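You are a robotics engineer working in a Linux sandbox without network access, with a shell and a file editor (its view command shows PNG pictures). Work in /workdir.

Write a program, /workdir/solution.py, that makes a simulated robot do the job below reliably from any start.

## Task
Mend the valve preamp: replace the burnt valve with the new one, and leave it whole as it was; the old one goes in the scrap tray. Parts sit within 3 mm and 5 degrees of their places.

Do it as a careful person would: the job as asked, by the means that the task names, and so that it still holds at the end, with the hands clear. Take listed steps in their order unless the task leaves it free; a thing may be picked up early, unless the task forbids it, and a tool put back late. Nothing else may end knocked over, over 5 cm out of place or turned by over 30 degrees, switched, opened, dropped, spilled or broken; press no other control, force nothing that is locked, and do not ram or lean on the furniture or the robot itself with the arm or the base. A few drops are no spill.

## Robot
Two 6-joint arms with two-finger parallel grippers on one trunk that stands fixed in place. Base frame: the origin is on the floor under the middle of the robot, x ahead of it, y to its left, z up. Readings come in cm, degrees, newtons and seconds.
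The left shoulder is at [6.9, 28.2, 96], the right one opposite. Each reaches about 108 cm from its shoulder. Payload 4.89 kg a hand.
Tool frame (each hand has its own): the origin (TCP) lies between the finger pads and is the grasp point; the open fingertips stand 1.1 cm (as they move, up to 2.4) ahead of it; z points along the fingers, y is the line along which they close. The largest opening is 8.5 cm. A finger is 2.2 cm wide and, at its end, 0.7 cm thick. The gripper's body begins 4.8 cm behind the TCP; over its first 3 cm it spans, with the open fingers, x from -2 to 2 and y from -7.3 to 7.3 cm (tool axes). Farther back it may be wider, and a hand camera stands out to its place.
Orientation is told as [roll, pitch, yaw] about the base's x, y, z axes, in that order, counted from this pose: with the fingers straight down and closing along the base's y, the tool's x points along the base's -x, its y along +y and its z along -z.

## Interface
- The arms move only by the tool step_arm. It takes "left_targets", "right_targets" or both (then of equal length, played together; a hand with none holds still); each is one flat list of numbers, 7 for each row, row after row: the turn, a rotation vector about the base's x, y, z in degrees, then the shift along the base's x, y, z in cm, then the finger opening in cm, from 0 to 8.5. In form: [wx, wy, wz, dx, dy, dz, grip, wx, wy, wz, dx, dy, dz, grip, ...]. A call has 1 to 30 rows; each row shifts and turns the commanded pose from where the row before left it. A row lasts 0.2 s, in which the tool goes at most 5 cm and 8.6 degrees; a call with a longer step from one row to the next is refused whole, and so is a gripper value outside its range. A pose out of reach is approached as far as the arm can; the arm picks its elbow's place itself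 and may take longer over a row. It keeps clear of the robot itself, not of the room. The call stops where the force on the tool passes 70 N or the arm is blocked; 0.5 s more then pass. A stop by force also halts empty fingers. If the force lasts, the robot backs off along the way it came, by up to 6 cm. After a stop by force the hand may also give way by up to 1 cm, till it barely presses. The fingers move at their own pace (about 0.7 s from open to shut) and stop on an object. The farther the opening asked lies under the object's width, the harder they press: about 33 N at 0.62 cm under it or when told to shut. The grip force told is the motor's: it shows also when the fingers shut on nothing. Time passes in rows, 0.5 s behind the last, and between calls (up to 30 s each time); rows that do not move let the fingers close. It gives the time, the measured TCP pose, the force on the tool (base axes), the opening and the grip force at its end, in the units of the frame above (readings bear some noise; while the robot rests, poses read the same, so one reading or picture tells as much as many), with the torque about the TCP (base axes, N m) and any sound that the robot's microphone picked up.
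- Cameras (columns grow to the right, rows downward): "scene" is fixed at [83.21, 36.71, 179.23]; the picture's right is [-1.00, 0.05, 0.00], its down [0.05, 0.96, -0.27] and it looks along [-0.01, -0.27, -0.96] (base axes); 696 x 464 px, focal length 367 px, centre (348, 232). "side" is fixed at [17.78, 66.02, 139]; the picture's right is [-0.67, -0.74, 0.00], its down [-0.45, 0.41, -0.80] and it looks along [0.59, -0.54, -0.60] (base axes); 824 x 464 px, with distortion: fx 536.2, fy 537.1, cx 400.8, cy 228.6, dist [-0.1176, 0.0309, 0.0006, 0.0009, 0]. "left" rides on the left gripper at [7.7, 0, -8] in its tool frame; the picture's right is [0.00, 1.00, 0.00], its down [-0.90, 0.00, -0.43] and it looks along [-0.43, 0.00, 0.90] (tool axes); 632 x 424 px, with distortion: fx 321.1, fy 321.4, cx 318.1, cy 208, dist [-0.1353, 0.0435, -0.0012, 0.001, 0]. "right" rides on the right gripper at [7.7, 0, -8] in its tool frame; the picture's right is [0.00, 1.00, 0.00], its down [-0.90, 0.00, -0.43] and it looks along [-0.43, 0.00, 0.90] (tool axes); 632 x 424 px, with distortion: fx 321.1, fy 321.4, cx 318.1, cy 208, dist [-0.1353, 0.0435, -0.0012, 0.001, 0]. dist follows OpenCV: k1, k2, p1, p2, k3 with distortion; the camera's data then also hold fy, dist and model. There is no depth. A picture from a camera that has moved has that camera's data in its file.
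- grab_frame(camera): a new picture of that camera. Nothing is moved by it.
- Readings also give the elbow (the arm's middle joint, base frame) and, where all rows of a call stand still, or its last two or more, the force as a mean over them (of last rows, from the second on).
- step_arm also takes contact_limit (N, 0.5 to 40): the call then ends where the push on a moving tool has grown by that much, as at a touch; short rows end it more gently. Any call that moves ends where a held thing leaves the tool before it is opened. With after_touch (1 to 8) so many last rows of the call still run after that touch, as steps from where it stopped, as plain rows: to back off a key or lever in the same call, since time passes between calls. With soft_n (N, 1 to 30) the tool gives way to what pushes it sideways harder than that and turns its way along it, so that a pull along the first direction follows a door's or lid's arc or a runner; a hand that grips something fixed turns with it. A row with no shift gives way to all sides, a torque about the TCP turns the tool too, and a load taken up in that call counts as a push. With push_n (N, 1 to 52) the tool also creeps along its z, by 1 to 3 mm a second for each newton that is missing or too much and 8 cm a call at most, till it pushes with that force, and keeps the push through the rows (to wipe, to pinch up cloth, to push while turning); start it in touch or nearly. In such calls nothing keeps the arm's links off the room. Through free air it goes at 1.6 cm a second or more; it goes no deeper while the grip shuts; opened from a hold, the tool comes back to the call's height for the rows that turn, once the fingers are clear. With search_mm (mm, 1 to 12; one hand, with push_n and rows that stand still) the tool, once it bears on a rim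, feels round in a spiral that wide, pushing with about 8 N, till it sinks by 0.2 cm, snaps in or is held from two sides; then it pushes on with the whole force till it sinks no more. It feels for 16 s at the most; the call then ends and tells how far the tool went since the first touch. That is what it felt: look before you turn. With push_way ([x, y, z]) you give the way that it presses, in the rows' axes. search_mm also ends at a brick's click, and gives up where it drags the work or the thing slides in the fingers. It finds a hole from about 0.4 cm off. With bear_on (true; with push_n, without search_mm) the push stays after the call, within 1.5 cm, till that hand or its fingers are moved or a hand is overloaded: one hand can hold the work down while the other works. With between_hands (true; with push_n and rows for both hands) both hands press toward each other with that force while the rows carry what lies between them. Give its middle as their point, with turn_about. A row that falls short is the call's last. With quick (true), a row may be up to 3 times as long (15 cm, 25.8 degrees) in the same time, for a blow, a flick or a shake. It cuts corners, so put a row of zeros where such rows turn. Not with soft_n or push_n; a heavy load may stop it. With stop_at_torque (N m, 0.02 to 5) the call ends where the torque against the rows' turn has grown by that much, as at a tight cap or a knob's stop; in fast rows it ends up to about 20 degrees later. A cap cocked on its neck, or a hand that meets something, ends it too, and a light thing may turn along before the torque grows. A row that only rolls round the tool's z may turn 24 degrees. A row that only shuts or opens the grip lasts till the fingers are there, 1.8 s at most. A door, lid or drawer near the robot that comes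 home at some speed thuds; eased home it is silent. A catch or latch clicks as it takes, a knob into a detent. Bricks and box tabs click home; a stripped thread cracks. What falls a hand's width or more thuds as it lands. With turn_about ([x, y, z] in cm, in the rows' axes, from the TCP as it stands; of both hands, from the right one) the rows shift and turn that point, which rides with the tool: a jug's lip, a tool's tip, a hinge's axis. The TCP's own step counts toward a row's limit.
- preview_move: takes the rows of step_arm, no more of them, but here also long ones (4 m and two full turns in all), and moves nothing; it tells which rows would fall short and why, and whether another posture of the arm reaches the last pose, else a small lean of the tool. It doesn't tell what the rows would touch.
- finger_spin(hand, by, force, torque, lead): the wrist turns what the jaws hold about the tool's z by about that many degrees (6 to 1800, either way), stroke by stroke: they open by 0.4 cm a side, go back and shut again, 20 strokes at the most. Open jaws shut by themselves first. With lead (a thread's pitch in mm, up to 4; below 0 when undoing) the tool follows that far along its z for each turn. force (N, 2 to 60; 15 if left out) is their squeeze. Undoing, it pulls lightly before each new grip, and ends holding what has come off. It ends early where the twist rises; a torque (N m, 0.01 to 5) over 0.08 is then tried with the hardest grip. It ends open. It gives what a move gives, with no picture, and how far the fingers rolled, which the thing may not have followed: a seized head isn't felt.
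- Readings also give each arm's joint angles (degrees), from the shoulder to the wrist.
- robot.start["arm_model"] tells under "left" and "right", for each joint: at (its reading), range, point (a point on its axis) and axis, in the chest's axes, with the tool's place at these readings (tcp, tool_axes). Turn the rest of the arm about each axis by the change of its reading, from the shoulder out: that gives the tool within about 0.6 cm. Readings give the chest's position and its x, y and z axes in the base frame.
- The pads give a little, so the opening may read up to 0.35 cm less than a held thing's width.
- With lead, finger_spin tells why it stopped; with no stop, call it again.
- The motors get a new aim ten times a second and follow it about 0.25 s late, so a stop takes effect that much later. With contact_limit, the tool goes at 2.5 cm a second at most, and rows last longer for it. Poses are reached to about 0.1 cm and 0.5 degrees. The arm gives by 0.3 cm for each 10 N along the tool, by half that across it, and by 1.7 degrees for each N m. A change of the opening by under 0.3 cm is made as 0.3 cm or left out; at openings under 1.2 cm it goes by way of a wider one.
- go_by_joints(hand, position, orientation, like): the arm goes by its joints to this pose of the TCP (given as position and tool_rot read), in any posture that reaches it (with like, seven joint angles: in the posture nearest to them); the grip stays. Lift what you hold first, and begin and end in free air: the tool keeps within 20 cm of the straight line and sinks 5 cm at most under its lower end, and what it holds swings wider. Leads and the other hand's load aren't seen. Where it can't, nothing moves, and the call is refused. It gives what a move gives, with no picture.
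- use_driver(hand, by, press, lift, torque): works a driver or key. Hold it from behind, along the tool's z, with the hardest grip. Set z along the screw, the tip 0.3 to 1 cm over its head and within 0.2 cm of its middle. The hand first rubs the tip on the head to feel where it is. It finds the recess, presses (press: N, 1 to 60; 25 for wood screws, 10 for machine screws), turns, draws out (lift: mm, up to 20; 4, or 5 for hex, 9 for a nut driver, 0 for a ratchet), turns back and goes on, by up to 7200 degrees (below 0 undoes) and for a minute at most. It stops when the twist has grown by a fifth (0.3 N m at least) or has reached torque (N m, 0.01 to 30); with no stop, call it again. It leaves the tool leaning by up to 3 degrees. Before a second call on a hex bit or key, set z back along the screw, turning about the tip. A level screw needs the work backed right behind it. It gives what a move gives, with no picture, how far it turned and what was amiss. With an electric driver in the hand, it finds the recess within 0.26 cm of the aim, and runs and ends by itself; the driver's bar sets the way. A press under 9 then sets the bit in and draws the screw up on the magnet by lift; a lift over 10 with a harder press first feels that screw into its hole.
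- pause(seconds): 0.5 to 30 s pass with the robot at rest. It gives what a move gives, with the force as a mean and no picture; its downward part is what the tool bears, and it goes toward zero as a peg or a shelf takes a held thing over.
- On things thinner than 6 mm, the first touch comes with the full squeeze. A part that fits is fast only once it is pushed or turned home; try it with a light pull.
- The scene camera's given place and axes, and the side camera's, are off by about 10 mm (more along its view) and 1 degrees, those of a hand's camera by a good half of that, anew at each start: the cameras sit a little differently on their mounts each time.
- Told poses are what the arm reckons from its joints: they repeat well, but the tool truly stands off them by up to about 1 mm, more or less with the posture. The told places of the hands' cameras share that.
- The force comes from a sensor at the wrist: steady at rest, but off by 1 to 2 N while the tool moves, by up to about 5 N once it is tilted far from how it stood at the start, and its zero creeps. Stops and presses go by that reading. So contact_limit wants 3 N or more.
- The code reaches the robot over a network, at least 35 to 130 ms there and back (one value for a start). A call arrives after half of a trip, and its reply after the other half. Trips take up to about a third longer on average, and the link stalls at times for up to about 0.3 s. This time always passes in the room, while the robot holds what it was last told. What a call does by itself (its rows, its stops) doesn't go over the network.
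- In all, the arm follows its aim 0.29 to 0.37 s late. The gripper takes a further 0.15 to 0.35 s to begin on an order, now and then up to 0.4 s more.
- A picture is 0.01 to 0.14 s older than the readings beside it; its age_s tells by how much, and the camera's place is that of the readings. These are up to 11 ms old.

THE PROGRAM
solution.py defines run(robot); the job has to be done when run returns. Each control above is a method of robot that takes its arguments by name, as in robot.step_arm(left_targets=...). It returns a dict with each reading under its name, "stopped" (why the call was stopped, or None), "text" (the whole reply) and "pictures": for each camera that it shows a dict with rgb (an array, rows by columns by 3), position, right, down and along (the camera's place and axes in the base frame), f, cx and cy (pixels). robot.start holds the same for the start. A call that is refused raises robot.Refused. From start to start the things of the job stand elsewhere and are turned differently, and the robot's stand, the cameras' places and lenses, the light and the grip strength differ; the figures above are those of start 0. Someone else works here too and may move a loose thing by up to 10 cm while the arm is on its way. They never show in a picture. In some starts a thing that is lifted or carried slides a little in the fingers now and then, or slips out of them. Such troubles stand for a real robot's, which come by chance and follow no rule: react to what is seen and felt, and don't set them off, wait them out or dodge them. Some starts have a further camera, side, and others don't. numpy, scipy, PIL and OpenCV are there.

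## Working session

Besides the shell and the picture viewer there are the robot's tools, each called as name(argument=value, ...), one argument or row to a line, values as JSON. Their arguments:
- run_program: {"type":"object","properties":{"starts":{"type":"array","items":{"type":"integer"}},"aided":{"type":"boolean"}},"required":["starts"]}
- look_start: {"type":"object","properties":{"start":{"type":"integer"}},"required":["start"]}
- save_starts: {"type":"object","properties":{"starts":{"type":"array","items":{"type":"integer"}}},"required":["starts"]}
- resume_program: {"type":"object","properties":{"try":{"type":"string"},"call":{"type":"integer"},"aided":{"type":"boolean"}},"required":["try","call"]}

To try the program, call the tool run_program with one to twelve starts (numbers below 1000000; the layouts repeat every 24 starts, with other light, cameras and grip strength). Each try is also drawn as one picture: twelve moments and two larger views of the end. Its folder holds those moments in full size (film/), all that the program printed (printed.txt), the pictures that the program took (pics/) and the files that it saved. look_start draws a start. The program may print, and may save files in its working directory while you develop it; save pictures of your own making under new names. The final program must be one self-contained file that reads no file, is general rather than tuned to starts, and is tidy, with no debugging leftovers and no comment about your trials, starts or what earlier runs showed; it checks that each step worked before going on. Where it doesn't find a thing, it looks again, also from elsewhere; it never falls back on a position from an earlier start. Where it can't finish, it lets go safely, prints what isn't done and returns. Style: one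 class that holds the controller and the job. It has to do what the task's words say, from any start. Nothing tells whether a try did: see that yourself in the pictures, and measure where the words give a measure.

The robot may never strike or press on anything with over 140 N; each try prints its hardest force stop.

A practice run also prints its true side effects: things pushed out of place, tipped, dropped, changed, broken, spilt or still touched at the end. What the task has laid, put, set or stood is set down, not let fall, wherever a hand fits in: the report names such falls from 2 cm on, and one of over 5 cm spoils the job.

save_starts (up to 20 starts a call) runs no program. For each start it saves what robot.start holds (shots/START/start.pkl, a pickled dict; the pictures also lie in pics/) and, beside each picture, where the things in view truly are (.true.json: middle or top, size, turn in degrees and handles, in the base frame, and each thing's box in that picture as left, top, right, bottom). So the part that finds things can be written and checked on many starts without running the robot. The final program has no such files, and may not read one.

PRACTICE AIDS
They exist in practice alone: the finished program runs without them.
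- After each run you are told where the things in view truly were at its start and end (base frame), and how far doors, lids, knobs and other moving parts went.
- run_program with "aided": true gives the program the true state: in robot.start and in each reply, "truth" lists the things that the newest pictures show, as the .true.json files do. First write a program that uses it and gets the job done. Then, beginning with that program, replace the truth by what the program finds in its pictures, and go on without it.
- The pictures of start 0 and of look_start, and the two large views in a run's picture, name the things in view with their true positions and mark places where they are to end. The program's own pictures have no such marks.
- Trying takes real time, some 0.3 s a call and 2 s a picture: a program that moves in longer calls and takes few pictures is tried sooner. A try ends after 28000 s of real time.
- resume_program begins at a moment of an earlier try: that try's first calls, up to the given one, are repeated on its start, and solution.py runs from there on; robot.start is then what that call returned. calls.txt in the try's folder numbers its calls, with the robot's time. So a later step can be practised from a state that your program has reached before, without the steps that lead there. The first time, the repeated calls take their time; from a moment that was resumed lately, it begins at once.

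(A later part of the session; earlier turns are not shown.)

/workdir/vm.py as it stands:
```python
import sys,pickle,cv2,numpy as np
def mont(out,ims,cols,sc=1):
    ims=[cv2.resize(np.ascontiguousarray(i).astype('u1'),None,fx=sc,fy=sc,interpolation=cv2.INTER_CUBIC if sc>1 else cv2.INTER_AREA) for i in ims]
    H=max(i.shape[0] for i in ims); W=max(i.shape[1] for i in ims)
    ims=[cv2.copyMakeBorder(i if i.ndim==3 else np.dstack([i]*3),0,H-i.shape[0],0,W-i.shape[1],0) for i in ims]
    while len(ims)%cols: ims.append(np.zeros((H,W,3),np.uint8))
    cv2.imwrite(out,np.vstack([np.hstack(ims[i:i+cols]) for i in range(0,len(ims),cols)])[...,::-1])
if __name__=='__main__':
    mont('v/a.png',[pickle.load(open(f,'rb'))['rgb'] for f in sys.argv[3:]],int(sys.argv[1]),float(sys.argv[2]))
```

View /workdir/v/a.png

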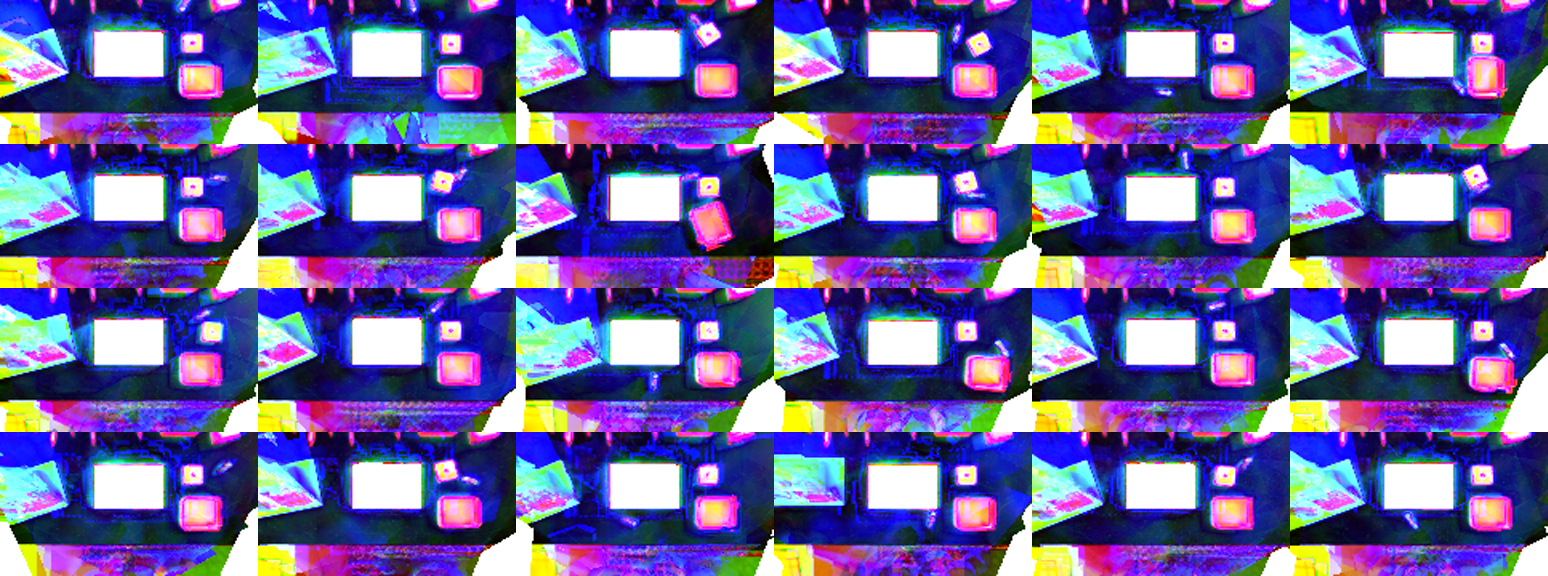

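```bash
cd /workdir; ls; wc -l src/*.py; cat src/00_head.py
```

```text
base.py
dev1.py
e1.py
e2.py
e3.py
e4.py
e5.py
e6.py
ex.py
mont.py
off.py
pics
py
runs
shots
solution.py
src
start0
t
tab.py
v
vm.py
  202 src/00_head.py
  203 src/10_arm.py
   98 src/20_cam.py
  145 src/25_fit.py
   24 src/30_survey.py
   51 src/35_map.py
  723 total
"""Mend the valve preamp: take off cage and shield, swap the burnt valve, put both back.

Lengths are in cm, angles in degrees, poses are 4 x 4 matrices in the base frame.
A part's own frame has its origin in the middle of its foot and its z toward its top.
"""
from itertools import product
from types import SimpleNamespace

import cv2
import numpy as np
from scipy import ndimage
from scipy.optimize import least_squares
from scipy.spatial.transform import Rotation

HANDS = ("left", "right")
X, Y, Z = np.eye(3)
TOOL_DOWN = np.diag([-1.0, 1.0, -1.0])
OPEN = 8.5

USUAL_DESK_HEIGHT = 71.0    # only a first guess: the height is measured
TALLEST = 21.0              # what has not been seen counts as this high

# The preamp's frame lies on the desk under its middle; x runs from its front to its back.
DECK = np.array([13.9, 21.9, 4.8])
SOCKETS = np.array([[-3.0, y, DECK[2]] for y in (-4.8, 0.0, 4.8)])
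SOCKET_RADIUS, SOCKET_HEIGHT = 1.15, 0.9
VALVE_SEAT = 0.2            # height of a seated valve's pin tips over the deck
CAGE = np.array([5.2, 17.4, 7.8])
CAGE_BARS = np.arange(-7.8, 6.7, 1.2)
SHIELD = np.array([2.9, 2.9, 6.6])
SHIELD_BORE = 0.81
VALVE = np.array([2.1, 2.1, 6.0])
TRAY = np.array([9.0, 11.0, 2.6])
TRAY_FLOOR = 0.4


def unit(v):
    v = np.asarray(v, float)
    return v / np.maximum(np.linalg.norm(v, axis=-1, keepdims=True), 1e-9)


def turn(axis, degrees):
    """Rotation matrices about an axis."""
    return Rotation.from_rotvec(unit(axis) * np.radians(degrees)[..., None]).as_matrix()


def frame(position=(0, 0, 0), axes=np.eye(3)):
    position, axes = np.asarray(position, float), np.asarray(axes, float)
    pose = np.zeros(np.broadcast_shapes(position.shape[:-1], axes.shape[:-2]) + (4, 4))
    pose[..., :3, :3], pose[..., :3, 3], pose[..., 3, 3] = axes, position, 1
    return pose


def carry(pose, points):
    """Points of a frame (or of several frames), told in the frame around it."""
    return np.asarray(points, float) @ np.swapaxes(pose[..., :3, :3], -1, -2) + (
        pose[..., None, :3, 3] if pose.ndim > 2 else pose[:3, 3])


CAMERA = frame((7.71, 0, -8.07), turn(Y, -25.5) @ turn(Z, 90))    # a hand's camera in its tool frame


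def shifted(pose, shift):
    return frame(shift) @ pose


def nudged(pose, change):
    """The pose after a small shift and turn in its own axes."""
    return pose @ frame(change[:3], Rotation.from_rotvec(change[3:], degrees=True).as_matrix())


def heading(v):
    return np.degrees(np.arctan2(v[..., 1], v[..., 0]))


def angle_between(a, b):
    return np.degrees(np.arccos(np.clip(np.sum(unit(a) * unit(b), axis=-1), -1, 1)))


def box(pose, size, middle=None):
    """A box that stands on the pose's origin, unless its middle is given."""
    middle = (0, 0, size[2] / 2) if middle is None else middle
    return SimpleNamespace(pose=pose @ frame(middle), half=np.array(size) / 2, round=False)


def cylinder(pose, radius, length):
    return SimpleNamespace(pose=pose @ frame((0, 0, length / 2)),
                           half=np.array([radius, radius, length / 2]), round=True)


def distance_to(solid, points):
    """Signed distance of points from a box or cylinder."""
    x, y, z = np.moveaxis(np.abs((points - solid.pose[:3, 3]) @ solid.pose[:3, :3]), -1, 0)
    if solid.round:
        gaps = np.hypot(x, y) - solid.half[0], z - solid.half[2]
    else:
        gaps = x - solid.half[0], y - solid.half[1], z - solid.half[2]
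    return np.sqrt(sum(np.maximum(g, 0) ** 2 for g in gaps)) + np.minimum(np.maximum.reduce(gaps), 0)


def facing(poses, point):
    """Poses of a round thing, spun about its axis till x looks toward a point."""
    axis = poses[..., :3, 2]
    side = unit(np.cross(axis, point - poses[..., :3, 3]))
    return frame(poses[..., :3, 3], np.stack([np.cross(side, axis), side, axis], -1))


# An outline has a row for each of its points: place, direction, outward, and the radius by which
# a rounded edge bulges from that place.

def edge(a, b, outward=Z, rounding=0.0, step=0.4):
    a, b = np.asarray(a, float), np.asarray(b, float)
    count = max(2, int(np.linalg.norm(b - a) / step))
    return np.array([[*(a + (i + 0.5) / count * (b - a)), *unit(b - a), *outward, rounding] for i in range(count)])


def arc(middle, radius, count, span=360):
    """A level circle, or the part of it that faces +x."""
    spokes = turn(Z, ((np.arange(count) + 0.5) / count - 0.5) * span) @ X
    return np.hstack([middle + radius * spokes, np.cross(Z, spokes), spokes, np.zeros((count, 1))])


def rectangle(middle, size, rounding=0.0, step=0.4):
    """The edges round the top of a box, without its corners."""
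    half = np.array([size[0] / 2 - rounding, size[1] / 2 - rounding, 0])
    corners = [middle + half * (x, y, 0) - rounding * Z for x, y in ((1, 1), (-1, 1), (-1, -1), (1, -1))]
    return np.vstack([edge(a + 0.08 * (b - a), b - 0.08 * (b - a), unit(np.cross(b - a, Z)) + Z, rounding, step)
                      for a, b in zip(corners, corners[1:] + corners[:1])])


def flanks(low, high, radius, step):
    """The two sides of a cylinder that is seen from +x."""
    return np.vstack([edge(low * Z, high * Z, side * Y, radius, step) for side in (-1, 1)])


def valve_outline():
    """Pins, two mica discs with the plate between them, and the dome."""
    spokes = turn(X, np.linspace(-100, 100, 11)) @ Z
    dome = np.hstack([np.tile(4.75 * Z, (11, 1)), np.cross(X, spokes), spokes, np.full((11, 1), 1.04)])
    return np.vstack([flanks(0.1, 1.3, 0.58, 0.29), arc(1.66 * Z, 0.92, 9, 190), flanks(2.2, 3.3, 0.64, 0.36),
                      arc(3.81 * Z, 0.92, 9, 190), arc(4.39 * Z, 1.04, 7, 150), dome])


def shield_outline():
    top, radius = SHIELD[2] * Z, SHIELD[0] / 2
    return np.vstack([arc(top, radius, 18), arc(top, SHIELD_BORE, 16), flanks(0.3, 6.3, radius, 0.9),
                      arc(0 * Z, radius, 8, 170)])


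def cage_outline():
    """The frame and bars of the top, and the upright corners."""
    x, y, top = CAGE * (0.5, 0.5, 1)
    return np.vstack([rectangle((top - 0.05) * Z, CAGE - 0.2, step=0.7)]
                     + [edge((0.5 - x, at, top - 0.1), (x - 0.5, at, top - 0.1), step=1.3) for at in CAGE_BARS]
                     + [edge((i * x, j * y, 0.5), (i * x, j * y, top - 0.5), step=1.3)
                        for i, j in product((-1, 1), repeat=2)])


def preamp_outline():
    """The edges that show sharply from all sides: deck, panel, shields, choke and capacitor."""
    return np.vstack([rectangle(DECK[2] * Z, DECK, 0.1), edge((-7, -10, 0.67), (-7, 10, 0.67), step=0.7),
                      rectangle((4.65, -2.04, 8.29), (3.15, 3.84)), arc((4.56, -7.81, 9.32), 1.28, 24)]
                     + [arc(socket + SHIELD[2] * Z, radius, 24)
                        for socket, radius in product(SOCKETS, (1.47, SHIELD_BORE))])


def preamp_solids(pose):
    """The chassis and what is fixed on it."""
    deck = pose @ frame(DECK[2] * Z)
    return ([box(pose, DECK), box(deck @ frame((4.5, 5.5, 0)), (3.7, 6.1, 5.0)),
             box(deck @ frame((4.65, -2.04, 0)), (3.2, 3.9, 3.5)), cylinder(deck @ frame((4.56, -7.81, 0)), 1.3, 4.55)]
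            + [box(deck @ frame((-3, y, 0)), (4.5, 0.7, 1.3)) for y in (-7.9, 7.9)])


class ValveJob:
    """The controller of both arms and the job that it does."""

    def __init__(self, robot):
        self.robot = robot
        self.reply = robot.start
        self.arms = {hand: self.measure_arm(hand) for hand in HANDS}
        self.opening = {hand: OPEN for hand in HANDS}
        self.mount = {camera: np.zeros(6) for camera in HANDS + ("scene",)}
        self.held = {hand: None for hand in HANDS}
        self.sounds = []
        self.views = []
        self.desk = USUAL_DESK_HEIGHT
        self.amp = None
        self.fixed = []
        self.map = None
        self.cage = self.make_part("cage", CAGE, cage_outline())
        self.shield = self.make_part("shield", SHIELD, shield_outline())
        self.burnt = self.make_part("burnt valve", VALVE, valve_outline())
        self.new = self.make_part("new valve", VALVE, valve_outline())
        self.tray = self.make_part("scrap tray", TRAY, np.vstack(
            [rectangle(TRAY[2] * Z, TRAY - inset, step=0.7) for inset in (0.1, 0.7)]))
        self.parts = self.cage, self.shield, self.burnt, self.new, self.tray

    @staticmethod
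    def make_part(name, size, outline):
        """A loose thing; its pose is None while it is in a hand or lost."""
        return SimpleNamespace(name=name, size=size, outline=outline, round=size[0] == size[1], pose=None, seat=None)
```

```bash
cd /workdir; cat src/10_arm.py
```

```text
    # ------------------------------------------------------------------ kinematics

    def measure_arm(self, hand):
        """The link lengths and joint senses of one arm, from the robot's own model."""
        model = self.robot.start["arm_model"][hand]
        point, axis = np.array(model["point"]), np.array(model["axis"])
        across = axis[1]

        def in_plane(a, b):
            return np.linalg.norm(np.cross(point[b] - point[a], across))

        return SimpleNamespace(
            base=point[0] + self.robot.start["chest position"], sense=np.sign(axis[0][2]),
            upper=in_plane(1, 3), fore=in_plane(3, 4), side=(point[5] - point[0]) @ across,
            wrist=np.linalg.norm(np.cross(point[6] - point[5], axis[6])),
            tool=np.linalg.norm(np.cross(model["tcp"] - point[5], axis[5])))

    def joints_for(self, hand, poses):
        """Joint angles for tool poses, and how many degrees each stays inside the easy range."""
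        arm = self.arms[hand]
        tool_x, tool_z = poses[..., :3, 0], poses[..., :3, 2]
        wrist = poses[..., :3, 3] - arm.tool * tool_z - arm.base
        radius = np.maximum(np.hypot(wrist[..., 0], wrist[..., 1]), 20)
        swing = np.radians(heading(wrist)) - np.arcsin(arm.side / radius)
        out = np.stack([np.cos(swing), np.sin(swing), 0 * swing], -1)
        across = np.cross(Z, out)
        lean = np.arcsin(np.clip(np.sum(tool_z * across, -1), -1, 1))
        pitch = np.arctan2(-np.sum(tool_z * out, -1), -tool_z[..., 2])
        link = np.cos(pitch)[..., None] * out - np.sin(pitch)[..., None] * Z
        end = wrist - arm.wrist * link
        far, high = np.sum(end * out, -1), end[..., 2]
        stretch = (far ** 2 + high ** 2 - arm.upper ** 2 - arm.fore ** 2) / (2 * arm.upper * arm.fore)
        elbow = np.arccos(np.clip(stretch, -1, 1))
        shoulder = np.arctan2(far, high) - np.arctan2(arm.fore * np.sin(elbow),
                                                      arm.upper + arm.fore * np.cos(elbow))
        spin = np.arctan2(np.sum(np.cross(-link, tool_x) * tool_z, -1), np.sum(-link * tool_x, -1))
        joints = np.degrees(np.stack([swing, shoulder, elbow, pitch, lean, spin], -1))
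        bend = joints[..., 1] + joints[..., 2] - joints[..., 3]
        room = np.minimum.reduce([
            joints[..., 2] - 12, 150 - joints[..., 2], 100 - joints[..., 1], bend - 35, 225 - bend,
            72 - np.abs(joints[..., 4]), 171 - np.abs(joints[..., 5])])
        return joints, room

    def arm_at(self, hand, joints):
        """The tool pose, and the points from elbow to wrist, for joint angles."""
        arm = self.arms[hand]
        swing, shoulder, elbow, pitch, lean, spin = np.moveaxis(np.radians(joints)[..., None], -2, 0)
        out = np.cos(swing) * X + np.sin(swing) * Y
        across = np.cross(Z, out)

        def along(angle):
            return np.sin(angle) * out + np.cos(angle) * Z

        bend = arm.base + arm.upper * along(shoulder)
        end = bend + arm.fore * along(shoulder + elbow)
        link = along(pitch + np.pi / 2)
        wrist = end + arm.side * across + arm.wrist * link
        tool_z = np.sin(lean) * across - np.cos(lean) * along(pitch)
        tool_x = -np.cos(spin) * link - np.sin(spin) * np.cross(tool_z, link)
        pose = frame(wrist + arm.tool * tool_z, np.stack([tool_x, np.cross(tool_z, tool_x), tool_z], -1))
        return pose, np.stack([bend, end, end + arm.side * across, wrist], -2)

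    def tool(self, hand):
        angles = Rotation.from_euler("xyz", self.reply[hand + "_tool_rot"], degrees=True)
        return frame(self.reply[hand + "_position"], angles.as_matrix() @ TOOL_DOWN)

    def force(self, hand):
        return np.array(self.reply[hand + "_wrist_force"], float)

    def width(self, hand):
        return self.reply[hand + "_width"]

    # ------------------------------------------------------------------ clearance

    @staticmethod
    def fingertip(opening):
        """How far the fingertips stand ahead of the TCP: they swing on links."""
        return np.sqrt(5.749 ** 2 - (opening / 2 - 0.57) ** 2) - 3.33

    def hand_balls(self, opening):
        """Balls (x, y, z, radius) in the tool frame that fill the gripper and its camera."""
        tip, pad = self.fingertip(opening), opening / 2
        finger = [(x, pad + y, tip - 0.1 - back, 0.1) for x, y, back in
                  product((-1, 0, 1), (0.1, 0.6), (0, 0.9, 1.8, 2.7, 3.5))]
        finger += [(x, pad + 1.0, tip - back, 0.3) for x, back in product((-0.4, 0.4), (1.0, 2.0, 3.0))]
        finger += [(x, pad + 0.8, tip - 4.4, 0.8) for x in (-1.15, 0, 1.15)]
        for share, x in product((0, 0.33, 0.67, 1), (-0.8, 0.8)):
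            knuckle = np.array([x, pad + 2.5, tip - 5.1, 0.8])
            finger.append(knuckle + share * (np.array([x, 6.2, tip - 10.0, 0.8]) - knuckle))
        body = [(0, y, z, 2.0) for y, z in ((-1, -6.8), (1, -6.8), (-2.6, -8.5), (2.6, -8.5))]
        body += [(0, 0, z, 4.1) for z in (-12.6, -16, -20)]
        body += [(8.2, y, -10, 2.2) for y in (-0.8, 0.8)] + [(5.5, 0, -11.8, 1.2)]
        body += [(-4.2, y, z, 1.6) for y, z in product((-0.7, 0.7), (-9.6, -11.3))]
        return np.vstack([finger, np.array(finger) * (1, -1, 1, 1), body])

    def arm_balls(self, hand, poses, opening, load=None):
        """Middles and radii of the balls that fill arm, hand and load at each of the tool poses."""
        balls = self.hand_balls(opening)
        if load is not None:
            balls = np.vstack([balls, load])
        chain = self.arm_at(hand, self.joints_for(hand, poses)[0])[1]
        links = [chain[:, i] + share * (chain[:, i + 1] - chain[:, i])
                 for i, shares in enumerate(((0, 0.3, 0.5, 0.7, 0.85), (-0.25, 0, 0.5), (-0.2, 0, 0.5, 1)))
                 for share in shares]
        return (np.concatenate([carry(poses, balls[:, :3]), np.stack(links, 1)], 1),
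                np.concatenate([balls[:, 3], np.full(len(links), 5.2)]))

    def gaps(self, points, ignore=()):
        """Distance of points from the nearest thing that stands on the desk."""
        gap = self.clutter_distance(points)
        for name, solids in self.solids.items():
            if name not in ignore:
                for solid in solids:
                    gap = np.minimum(gap, distance_to(solid, points))
        return gap

    def clutter_distance(self, points):
        if self.clutter is None:
            return points[..., 2] - self.desk - TALLEST
        cells = np.moveaxis((points - self.clutter.corner) / self.clutter.step, -1, 0)
        return ndimage.map_coordinates(self.clutter.distance, cells, order=1, mode="nearest")

    def clearance(self, hand, poses, opening, load=None, ignore=()):
        """For each tool pose, the least gap between arm, hand or load and all else."""
        poses = np.asarray(poses).reshape(-1, 4, 4)
        points, radii = self.arm_balls(hand, poses, opening, load)
        gap = np.minimum(self.gaps(points, ignore), points[..., 2] - self.desk + 0.6) - radii
        other = HANDS[hand == "left"]
        theirs, their_radii = self.arm_balls(other, self.tool(other)[None], OPEN)
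        for point, radius in zip(theirs[0][their_radii > 2], their_radii[their_radii > 2]):
            apart = np.linalg.norm(points[:, radii > 2] - point, axis=-1) - radius - 6
            gap[:, radii > 2] = np.minimum(gap[:, radii > 2], apart - radii[radii > 2])
        return gap.min(axis=1)

    # ------------------------------------------------------------------ motion

    def send(self, hand, rows, **options):
        """Play rows of (turn, shift) with the hand's present opening; False if they were cut short."""
        for first in range(0, len(rows), 30):
            flat = [float(v) for row in rows[first:first + 30] for v in (*row, self.opening[hand])]
            self.reply = self.robot.step_arm(**{hand + "_targets": flat}, **options)
            if self.reply["stopped"]:
                return False
        return True

    def follow(self, hand, poses, pace=4.0, **options):
        """Move the tool through poses, in straight lines from each to the next."""
        rows, last = [], self.tool(hand)
        for pose in poses:
            twist = Rotation.from_matrix(pose[:3, :3] @ last[:3, :3].T).as_rotvec(degrees=True)
            shift = pose[:3, 3] - last[:3, 3]
            count = max(1, int(np.ceil(max(np.linalg.norm(twist) / 8.2, np.linalg.norm(shift) / pace))))
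            rows += [np.concatenate([twist, shift]) / count] * count
            last = pose
        return self.send(hand, rows, **options)

    def set_opening(self, hand, opening):
        self.opening[hand] = float(np.clip(opening, 0, OPEN))
        self.send(hand, [np.zeros(6)])

    def route(self, hand, goal):
        """Tool poses of a free way to the goal, even in the joints and arched as high as need be."""
        load = self.load(hand)
        ends = np.stack([self.tool(hand), goal])
        joints = self.joints_for(hand, ends)[0]
        need = min(2.0, self.clearance(hand, ends, self.opening[hand], load).min() - 0.15)
        for rise in (0, 3, 6, 10, 15, 21, 28):
            above, room = self.joints_for(hand, shifted(ends, rise * Z))
            above[room < 0] = joints[room < 0] - rise * np.array([0, 0.85, 0, 0, 0, 0])
            corners = [joints[0], above[0], above[1], joints[1]]
            way = []
            for a, b in zip(corners, corners[1:]):
                count = int(np.ceil(np.linalg.norm((b - a) / (2.2, 2.2, 4, 7, 7, 7.5))))
                way += list(np.linspace(a, b, 3 * count + 1)[1:])
            poses = self.arm_at(hand, np.array(way or [joints[1]]))[0]
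            if self.clearance(hand, poses, self.opening[hand], load).min() >= need:
                return list(poses[2:-1:3]) + [goal]
        return None

    def travel(self, hand, goal):
        """Go to a pose in free air; the other arm stands aside first."""
        self.stand_aside(HANDS[hand == "left"])
        self.go_round(hand, goal)

    def go_round(self, hand, goal):
        poses = self.route(hand, goal)
        if poses is None:
            raise RuntimeError(f"there is no free way for the {hand} arm")
        if not self.follow(hand, poses):
            raise RuntimeError(f"the {hand} arm was stopped on its way: {self.reply['stopped']}")

    def stand_aside(self, hand):
        joints = np.array([-22 * self.arms[hand].sense, 2, 90, 0, 0, 0], float)
        rest = self.arm_at(hand, joints)[0]
        if np.linalg.norm(rest[:3, 3] - self.tool(hand)[:3, 3]) > 2:
            self.go_round(hand, rest)

    def load(self, hand):
        return None

    def known(self):
        return self.fixed + [box(self.amp@frame(SOCKETS[1]),CAGE)]
```

```bash
cd /workdir; cat src/20_cam.py src/25_fit.py
```

```text
    # ------------------------------------------------------------------ pictures

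    def snap(self, camera):
        self.reply = self.robot.pause(seconds=0.6)
        picture = self.robot.grab_frame(camera=camera)["pictures"][camera]
        return self.view_of(camera, picture)

    def view_of(self, camera, picture):
        axes = np.stack([picture["right"], picture["down"], picture["along"]], -1)
        told = frame(picture["position"], Rotation.from_matrix(axes).as_matrix())
        return SimpleNamespace(
            camera=camera, rgb=np.asarray(picture["rgb"], np.float32), told=told,
            focal=np.array([picture["f"], picture.get("fy", picture["f"])]),
            middle=np.array([picture["cx"], picture["cy"]]) - 0.5,
            dist=np.array(picture.get("dist", np.zeros(5)), float),
            tool=told @ np.linalg.inv(CAMERA) if camera in HANDS else None,
            opening=self.width(camera) if camera in HANDS else None)

    def eye(self, view):
        return nudged(view.told, self.mount[view.camera])

    def project(self, view, points, eye=None):
        """Pixels of points; those behind or far beside the camera land outside the picture."""
        eye = self.eye(view) if eye is None else eye
        local = (points - eye[:3, 3]) @ eye[:3, :3]
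        x, y = np.moveaxis(np.clip(local[..., :2] / np.maximum(local[..., 2:], 1e-3), -2, 2), -1, 0)
        k1, k2, p1, p2, _ = view.dist
        r2 = x * x + y * y
        scale = 1 + k1 * r2 + k2 * r2 * r2
        return view.middle + view.focal * np.stack([x * scale + 2 * p1 * x * y + p2 * (r2 + 2 * x * x),
                                                    y * scale + 2 * p2 * x * y + p1 * (r2 + 2 * y * y)], -1)

    @staticmethod
    def sample(image, pixels):
        """An image's values at pixels of any shape; nothing (zero) outside it."""
        flat = pixels.reshape(-1, 2).astype(np.float32)
        padded = np.resize(flat, (-(-len(flat) // 512), 512, 2))
        values = cv2.remap(image, padded, None, cv2.INTER_LINEAR).reshape((-1,) + image.shape[2:])
        return values[:len(flat)].reshape(pixels.shape[:-1] + image.shape[2:])

    @staticmethod
    def ground(middle, reach, step, height):
        """A square grid of points at one height."""
        ticks = np.arange(-reach, reach + step / 2, step)
        return np.stack(np.meshgrid(middle[0] + ticks, middle[1] + ticks, [height], indexing="ij"), -1)[:, :, 0]

    def viewpoint(self, hand, target, distance, sight, spin=None, gap=1.5):
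        """A free tool pose from which the hand's camera sees the target, about along the line of sight."""
        leans = [np.eye(3)] + [turn(turn(Z, way) @ X, tilt) for tilt, way in
                               product(range(10, 70, 10), range(0, 360, 30))]
        axes = (np.array(leans)[:, None] @ turn(Z, np.arange(0, 360, 15)) @ TOOL_DOWN).reshape(-1, 3, 3)
        rays = axes @ unit([-0.36, 0, 0.93])
        poses = frame(target - distance * rays - axes @ CAMERA[:3, 3], axes)
        joints, room = self.joints_for(hand, poses)
        wish = self.joints_for(hand, self.tool(hand))[0][5] if spin is None else spin
        cost = (angle_between(rays, sight) + 0.15 * angle_between(axes[..., 2], -Z)
                + (0.06 if spin is None else 0.4) * np.abs(joints[:, 5] - wish))
        order = [i for i in np.argsort(cost) if room[i] > 3]
        for first in range(0, len(order), 50):
            batch = poses[order[first:first + 50]]
            free = self.clearance(hand, batch, self.opening[hand], self.load(hand)) > gap
            if free.any():
                return batch[np.argmax(free)]
        return None

    def look(self, hand, target, distance, sight=-Z, spin=None):
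        for extra in (0, 4, 9, 15):
            pose = self.viewpoint(hand, np.asarray(target), distance + extra, sight, spin)
            if pose is not None:
                self.travel(hand, pose)
                return self.snap(hand)
        raise RuntimeError(f"the {hand} hand has no view of {np.round(target)}")

    # ------------------------------------------------------------------ finding the preamp

    def spot_preamp(self, view):
        """The preamp's rough pose from one picture, by its cool-coloured deck and three bright rings."""
        step, red, blue = 0.5, view.rgb[..., 0], view.rgb[..., 2]
        cool = np.clip((np.log((blue + 8) / (red + 8)) + 0.26) / 0.22, 0, 1)
        bright = np.log(view.rgb.mean(axis=2) + 8)
        deck_grid = self.ground((70, 0), 70, step, self.desk + DECK[2])
        deck = self.sample(cool, self.project(view, deck_grid))
        tops = self.sample(bright, self.project(view, deck_grid + SHIELD[2] * Z))
        tops = np.clip(tops - cv2.GaussianBlur(tops, (0, 0), 5), -0.5, 0.5)
        patch, best = self.ground((0, 0), 17, step, 0)[..., :2], (-np.inf, None)
        for yaw in range(-180, 180, 4):
            local = patch @ turn(Z, yaw)[:2, :2]
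            outside = np.max(np.abs(local) - DECK[:2] / 2, axis=-1)
            rim, around = (outside < 0) & (outside > -1.6), (outside > 1.5) & (outside < 4)
            apart = np.min(np.linalg.norm(local[:, :, None] - SOCKETS[:, :2], axis=-1), axis=-1)
            ring, between = (apart > 0.7) & (apart < 1.5), (apart > 1.9) & (apart < 2.7)
            score = (cv2.filter2D(deck, -1, rim / rim.sum() - around / around.sum())
                     + ndimage.maximum_filter(cv2.filter2D(tops, -1, ring / ring.sum() - between / between.sum()), 3))
            if score.max() > best[0]:
                cell = np.unravel_index(np.argmax(score), score.shape)
                best = score.max(), frame(deck_grid[cell] - DECK[2] * Z, turn(Z, yaw))
        return best

    # ------------------------------------------------------------------ matching outlines

    def uncovered(self, view):
        """The pixels that the camera's own fingers and palm leave free."""
        free = np.zeros(view.rgb.shape[:2], np.uint8)
        free[3:-3, 3:-3] = 1
        if view.tool is not None:
            tip, pad = self.fingertip(view.opening), view.opening / 2
            for side, block in product((-1, 1), (((-1.1, 1.1), (pad, pad + 1.4), (tip, tip - 4)),
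                                                 ((-2, 2.1), (pad - 0.1, pad + 3.4), (tip - 3.9, tip - 6.5)),
                                                 ((-2, 2.1), (0, pad + 1), (-4.6, -7)))):
                corners = carry(view.tool, np.array(list(product(*block))) * (1, side, 1))
                cv2.fillConvexPoly(free, cv2.convexHull(self.project(view, corners).round().astype(np.int32)), 0)
        return cv2.erode(free, np.ones((3, 3))).astype(np.float32)

    def in_sight(self, view, points, solids=()):
        seen = self.sample(self.uncovered(view), self.project(view, points)) > 0.99
        if solids and seen.any():
            back = unit(self.eye(view)[:3, 3] - points[seen])
            rays = points[seen] + np.geomspace(0.25, 16, 22)[:, None, None] * back
            seen[seen] = np.min([distance_to(solid, rays).min(axis=0) for solid in solids], axis=0) > -0.15
        return seen

    @staticmethod
    def tones(rgb):
        """Brightness and hue on a scale where grain is even; a change of hue counts for more."""
        root = np.sqrt(rgb + 4)
        grey = root.mean(axis=-1, keepdims=True)
        return np.concatenate([grey, 1.7 * (root - grey)], axis=-1)

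    def edge_field(self, view, blur):
        """For each pixel the direction of its edge, as a vector of twice the angle and a length up to one."""
        tone = cv2.GaussianBlur(self.tones(view.rgb), (0, 0), 0.9) * np.float32([1, 0.6, 0.6, 0.6])
        dx, dy = (cv2.Sobel(tone, -1, *order) / 8 for order in ((1, 0), (0, 1)))
        field = np.dstack([np.sum(dx * dx - dy * dy, axis=-1), np.sum(2 * dx * dy, axis=-1)])
        field *= (self.uncovered(view) / (np.sum(dx * dx + dy * dy, axis=-1) + 0.05))[..., None]
        return cv2.GaussianBlur(field, (0, 0), blur)

    def scores(self, views, part, poses, slack):
        """How well the part's outline runs along the pictures' edges at each pose, give or take slack cm."""
        points = (part.outline[:, :3] + part.outline[:, 9:] * part.outline[:, 6:9]).T.astype(np.float32)
        along = part.outline[:, 3:6].T.astype(np.float32)
        total, count = np.zeros(len(poses)), np.zeros(len(poses))
        for view in views:
            eye, middles = self.eye(view), carry(poses, [part.size[2] / 2 * Z])[:, 0]
            seen = np.flatnonzero(self.in_sight(view, middles))
            if len(seen) == 0:
                continue
            scale = view.focal[0] / np.median(np.linalg.norm(middles[seen] - eye[:3, 3], axis=1))
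            field = self.edge_field(view, max(0.5, slack * scale))
            for chunk in np.array_split(seen, 1 + len(seen) // 800):
                local = np.linalg.inv(eye) @ (facing(poses[chunk], eye[:3, 3]) if part.round else poses[chunk])
                axes, origin = (local[:, :3, i].astype(np.float32).swapaxes(0, 1) for i in (slice(3), slice(3, 4)))
                (x, y, z), (u, v, w) = axes @ points + origin, axes @ along
                x, y = x / z, y / z
                u, v, spread = u - x * w, v - y * w, np.minimum(x * x + y * y, 4)
                spread = 1 + spread * (float(view.dist[0]) + float(view.dist[1]) * spread)
                columns, rows = (float(f) * spread * at + float(c) for f, at, c in zip(view.focal, (x, y), view.middle))
                found = cv2.remap(field, columns, rows, cv2.INTER_LINEAR)
                total[chunk] += np.mean((found[..., 0] * (v * v - u * u) - found[..., 1] * 2 * u * v)
                                        / (u * u + v * v + 1e-6), axis=1)
            count[seen] += 1
        return total / np.maximum(count, len(views) / 2)

    def contour(self, view, outline, pose):
        """Where an outline's points lie for this camera, and their directions."""
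        points = carry(pose, outline[:, :3])
        along, outward = outline[:, 3:6] @ pose[:3, :3].T, outline[:, 6:9] @ pose[:3, :3].T
        across = unit(np.cross(along, points - self.eye(view)[:3, 3]))
        across *= np.where(np.sum(across * outward, axis=1) < 0, -1, 1)[:, None]
        return points + outline[:, 9:] * across, along

    def finger_outline(self, opening):
        """The light side faces of both fingers, in the tool frame."""
        tip, pad = self.fingertip(opening), opening / 2
        lines = [((y, -0.5), (y, -3.4)) for y in (0.1, 0.62)] + [((0.2, z), (0.52, z)) for z in (-0.27, -3.69)]
        return np.vstack([edge(*((1.1, side * (pad + y), tip + z) for y, z in line), step=0.08 + 0.3 * (i < 2))
                          for side in (-1, 1) for i, line in enumerate(lines)])

    def best_slide(self, view, pixels, normal, slide):
        """The shift in the picture that lays most of an outline on edges."""
        tone = cv2.GaussianBlur(self.tones(view.rgb), (0, 0), 1.2)
        shifts = self.ground((0, 0), slide, max(1.0, slide / 20), 0)[..., :2].reshape(-1, 1, 2)
        change = self.sample(tone, pixels + shifts + 1.5 * normal) - self.sample(tone, pixels + shifts - 1.5 * normal)
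        return shifts[np.argmax(np.minimum(np.linalg.norm(change, axis=-1), 1.0).sum(axis=1))]

    def match_edges(self, view, points, along, slide, reach):
        """For each point: the nearest strong edge across its line, that line's normal, the edge's weight."""
        pixels = self.project(view, points)
        ahead = unit(self.project(view, points + 0.01 * along) - pixels)
        normal = ahead[:, ::-1] * (1, -1)
        if slide:
            pixels = pixels + self.best_slide(view, pixels, normal, slide)
        steps = np.arange(-reach - 1, reach + 1.01, 0.5)
        comb = (pixels[:, None, None] + steps[:, None, None] * normal[:, None, None]
                + np.arange(-2, 3)[:, None] * ahead[:, None, None])
        tone = self.tones(self.sample(view.rgb, comb).mean(axis=2))
        strength, steps = np.linalg.norm(tone[:, 2:] - tone[:, :-2], axis=-1), steps[1:-1]
        peaks = (strength[:, 1:-1] >= strength[:, :-2]) & (strength[:, 1:-1] >= strength[:, 2:])
        merit = peaks * np.sqrt(strength[:, 1:-1]) * np.exp(-0.5 * (steps[1:-1] / (0.8 * reach)) ** 2)
        best, row = np.argmax(merit, axis=1) + 1, np.arange(len(points))
        before, at, after = (strength[row, best + i] for i in (-1, 0, 1))
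        offset = steps[best] + 0.25 * (after - before) / np.maximum(2 * at - before - after, 1e-6)
        weight = np.clip((at - 0.12) / 0.5, 0, 1) * peaks.any(axis=1)
        return pixels + np.clip(offset, -reach, reach)[:, None] * normal, normal, weight

    def fit(self, views, thing, pose, free, rounds, solids=(), calibrate=(), axes=np.eye(3)):
        """Move a thing, and the named cameras on their mounts, till its outline lies on edges in the views.

        free tells how far it may be off along and about the axes. Each round tells how many pixels
        the whole outline may slide, and how far each point then looks for its edge.
        Gives the pose and the share of the outline that found an edge."""
        free, pivot = np.asarray(free, float), frame(carry(pose, thing.size[2] / 2 * Z), axes)
        loose, within, change, share = np.flatnonzero(free), np.linalg.inv(pivot) @ pose, np.zeros(6), 0.0
        for slide, reach in rounds:
            matches = []
            for view in views:
                points, along = self.contour(view, thing.outline, facing(pose, self.eye(view)[:3, 3]) if thing.round else pose)
                seen = self.in_sight(view, points, solids)
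                if seen.any():
                    matches.append((view, True, carry(np.linalg.inv(pose), points[seen]),
                                    *self.match_edges(view, points[seen], along[seen], slide, reach)))
                if view.camera in calibrate and view.tool is not None:
                    points, along = self.contour(view, self.finger_outline(view.opening), view.tool)
                    matches.append((view, False, points, *self.match_edges(view, points, along, slide, reach)))
            if not matches:
                return pose, 0.0

            def misfit(values):
                change[loose] = values[:len(loose)]
                self.mount.update(zip(calibrate, values[len(loose):].reshape(-1, 6).copy()))
                moved = nudged(pivot, change) @ within
                return np.concatenate(
                    [weight * np.sum((self.project(view, carry(moved, at) if moves else at) - found) * normal, axis=1)
                     for view, moves, at, found, normal, weight in matches]
                    + [0.3 * change[loose] / free[loose]] + [0.3 * self.mount[camera] for camera in calibrate])

            guess = np.concatenate([change[loose]] + [self.mount[camera] for camera in calibrate])
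            result = least_squares(misfit, guess, loss="cauchy", f_scale=0.15 + 0.15 * reach + 0.1 * slide, max_nfev=15)
            weights = np.concatenate([match[-1] for match in matches])
            errors = np.abs(misfit(result.x)[:len(weights)])
            share = np.mean((weights > 0.3) & (errors < weights))
            pose = nudged(pivot, change) @ within
        return pose, share
```

```bash
cd /workdir; cat src/30_survey.py src/35_map.py; cat off.py; cat py
```

```text
    # ------------------------------------------------------------------ the survey

    def survey(self):
        """Look at the preamp and the desk round it from several sides with each hand."""
        for hand in HANDS:
            out = unit((self.amp[:3, 3] - self.arms[hand].base) * (1, 1, 0))
            aside = np.cross(out, Z) * self.arms[hand].sense
            middle = carry(self.amp, (0, 0, DECK[2]))
            for shift, sight, spin in ((6 * aside - 3 * out, 0.9 * out, 0), (3 * aside, 0.3 * out + 0.4 * aside, -80),
                                       (8 * aside + 3 * out, 0.3 * out, 0), (6 * aside, 0.2 * out - 0.4 * aside, 80),
                                       (5 * aside, 0 * out, 160)):
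                self.views.append(self.look(hand, middle + shift, 36, sight - Z, spin * self.arms[hand].sense))

    def calibrate(self):
        """Measure the preamp's pose, and how the hands' cameras sit, from its edges and the fingers'."""
        sharp = SimpleNamespace(outline=preamp_outline(), size=DECK, round=False)
        rough = SimpleNamespace(outline=np.vstack([sharp.outline, rectangle(SOCKETS[1] + CAGE[2] * Z, CAGE)]),
                                size=DECK, round=False)
        for thing, rounds in ((rough, ((56, 6),)), (rough, ((24, 5), (10, 4))), (sharp, ((4, 3), (0, 2), (0, 1.5)))):
            hiding = preamp_solids(self.amp) + [box(self.amp @ frame(SOCKETS[1]), CAGE - (0, 0, 1.3))]
            self.amp, share = self.fit(self.views, thing, self.amp, (2, 2, 1, 0, 0, 3), rounds, hiding, HANDS)
        self.desk = self.amp[2, 3]
        return share

    # ------------------------------------------------------------------ the map of the desk

    def bare(self, view):
        """The pixels that have the colour of the desk's top."""
        logs = np.log(cv2.medianBlur(cv2.GaussianBlur(view.rgb, (0, 0), 0.8), 5) + 6)
        around = self.ground(self.amp[:3, 3], 26, 0.5, self.desk).reshape(-1, 3)
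        around = around[distance_to(box(self.amp, DECK), around) > 2]
        around = around[self.in_sight(view, around, self.fixed)]
        if len(around) < 300:
            return np.zeros(logs.shape[:2], np.float32)
        change = logs - np.median(self.sample(logs, self.project(view, around)), axis=0)
        grey = change.mean(axis=-1)
        hue = np.linalg.norm(change - grey[..., None], axis=-1)
        other = ((hue > 0.12) | (grey > 0.55) | (grey < -0.9)).astype(np.uint8)
        other = cv2.morphologyEx(other, cv2.MORPH_OPEN, np.ones((2, 2)))
        return 1 - cv2.morphologyEx(other, cv2.MORPH_CLOSE, np.ones((7, 7))).astype(np.float32)

    def silhouettes(self, view, solids):
        covered = np.zeros(view.rgb.shape[:2], np.float32)
        for solid in solids:
            rim = turn(Z, np.arange(0, 360, 30)) @ X if solid.round else np.array(list(product((-1, 1), (-1, 1), [0])))
            corners = carry(solid.pose, np.vstack([rim + Z, rim - Z]) * (solid.half + 0.25))
            if np.all((corners - self.eye(view)[:3, 3]) @ self.eye(view)[:3, 2] > 1):
                cv2.fillConvexPoly(covered, cv2.convexHull(self.project(view, corners).round().astype(np.int32)), 1)
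        return covered

    def start_map(self):
        """Lay a grid over the desk and mark where its top shows bare in nearly all views."""
        step = 0.3
        cells = self.ground(self.amp[:3, 3], 48, step, self.desk)
        seen = np.array([self.in_sight(view, cells[::3, ::3], self.known()) for view in self.views])
        bare = np.array([self.sample(self.bare(view), self.project(view, cells[::3, ::3])) > 0.5 for view in self.views])
        top = ndimage.binary_opening((seen & bare).sum(axis=0) > np.maximum(0.75 * seen.sum(axis=0), 1), np.ones((3, 3)))
        labels = ndimage.label(top)[0]
        top = labels == 1 + np.argmax(np.bincount(labels.ravel())[1:])
        desk = cv2.fillConvexPoly(np.zeros(cells.shape[:2], np.uint8), 3 * cv2.convexHull(np.argwhere(top)[:, ::-1]), 1)
        levels = np.concatenate([np.arange(0.3, 4, 0.4), np.arange(4.5, TALLEST + 1, 1.5)])
        self.map = SimpleNamespace(cells=cells, step=step, levels=levels, desk=desk > 0, top=top,
                                   full=np.ones((len(levels),) + cells.shape[:2], bool))
        self.carve(self.views)

    def carve(self, views):
        """Clear the space through which the views see bare desk or known things."""
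        grid = self.map
        for view in views:
            clear = np.maximum(self.bare(view), self.silhouettes(view, self.known())) * self.uncovered(view)
            for full, level in zip(grid.full, grid.levels):
                full[full] = self.sample(clear, self.project(view, grid.cells[full] + level * Z)) < 0.5
        tops = np.append(0, grid.levels + np.gradient(grid.levels) / 2)
        grid.height = tops[np.cumprod(grid.full, axis=0).sum(axis=0)]
import pickle,glob,json,time,sys,types,numpy as np,cv2
np.set_printoptions(precision=2,suppress=True,linewidth=170)
src=''.join(open(f).read() for f in sorted(glob.glob('/workdir/src/*.py')))
exec(compile(src,'sol','exec'),globals())
def job(s):
    r=types.SimpleNamespace(start=pickle.load(open(f'/workdir/shots/{s}/start.pkl','rb')))
    return ValveJob(r)
def truth(s,name):
    for f in glob.glob(f'/workdir/shots/{s}/pics/*.true.json'):
        for t in json.load(open(f))['things']:
            if t['name']==name and 'centre' in t: return t
def true_amp(s):
    t=truth(s%24,'valve cage'); R=turn(Z,t['yaw']+90)
    return frame(np.array([*t['centre'][:2],71])+R@[3,0,0],R)
from vm import mont
RUNS={int(d.split('start')[1]):d for d in sorted(glob.glob('/workdir/runs/00[789]_start*'))}
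def loadv(f):
    v=types.SimpleNamespace(**pickle.load(open(f,'rb'))); v.rgb=v.rgb.astype('f4')
    if v.tool is not None: v.tool=v.told@np.linalg.inv(CAMERA)
    return v
def views(s,tag='survey'): return [loadv(f) for f in sorted(glob.glob(RUNS[s]+f'/v*_{tag}.pkl'))]
def draw(j,v,pts,col=(0,255,0),sc=1,im=None):
    im=cv2.resize(v.rgb.astype('u1'),None,fx=sc,fy=sc,interpolation=cv2.INTER_CUBIC) if im is None else im
    for p in (j.project(v,pts).reshape(-1,2)+.5)*sc-.5:
        if 0<=p[0]<im.shape[1]-1 and 0<=p[1]<im.shape[0]-1: im[int(round(p[1])),int(round(p[0]))]=col
    return im
#!/bin/bash
cd /workdir; PYTHONPATH=/workdir:$PYTHONPATH exec python3 "$@"
```

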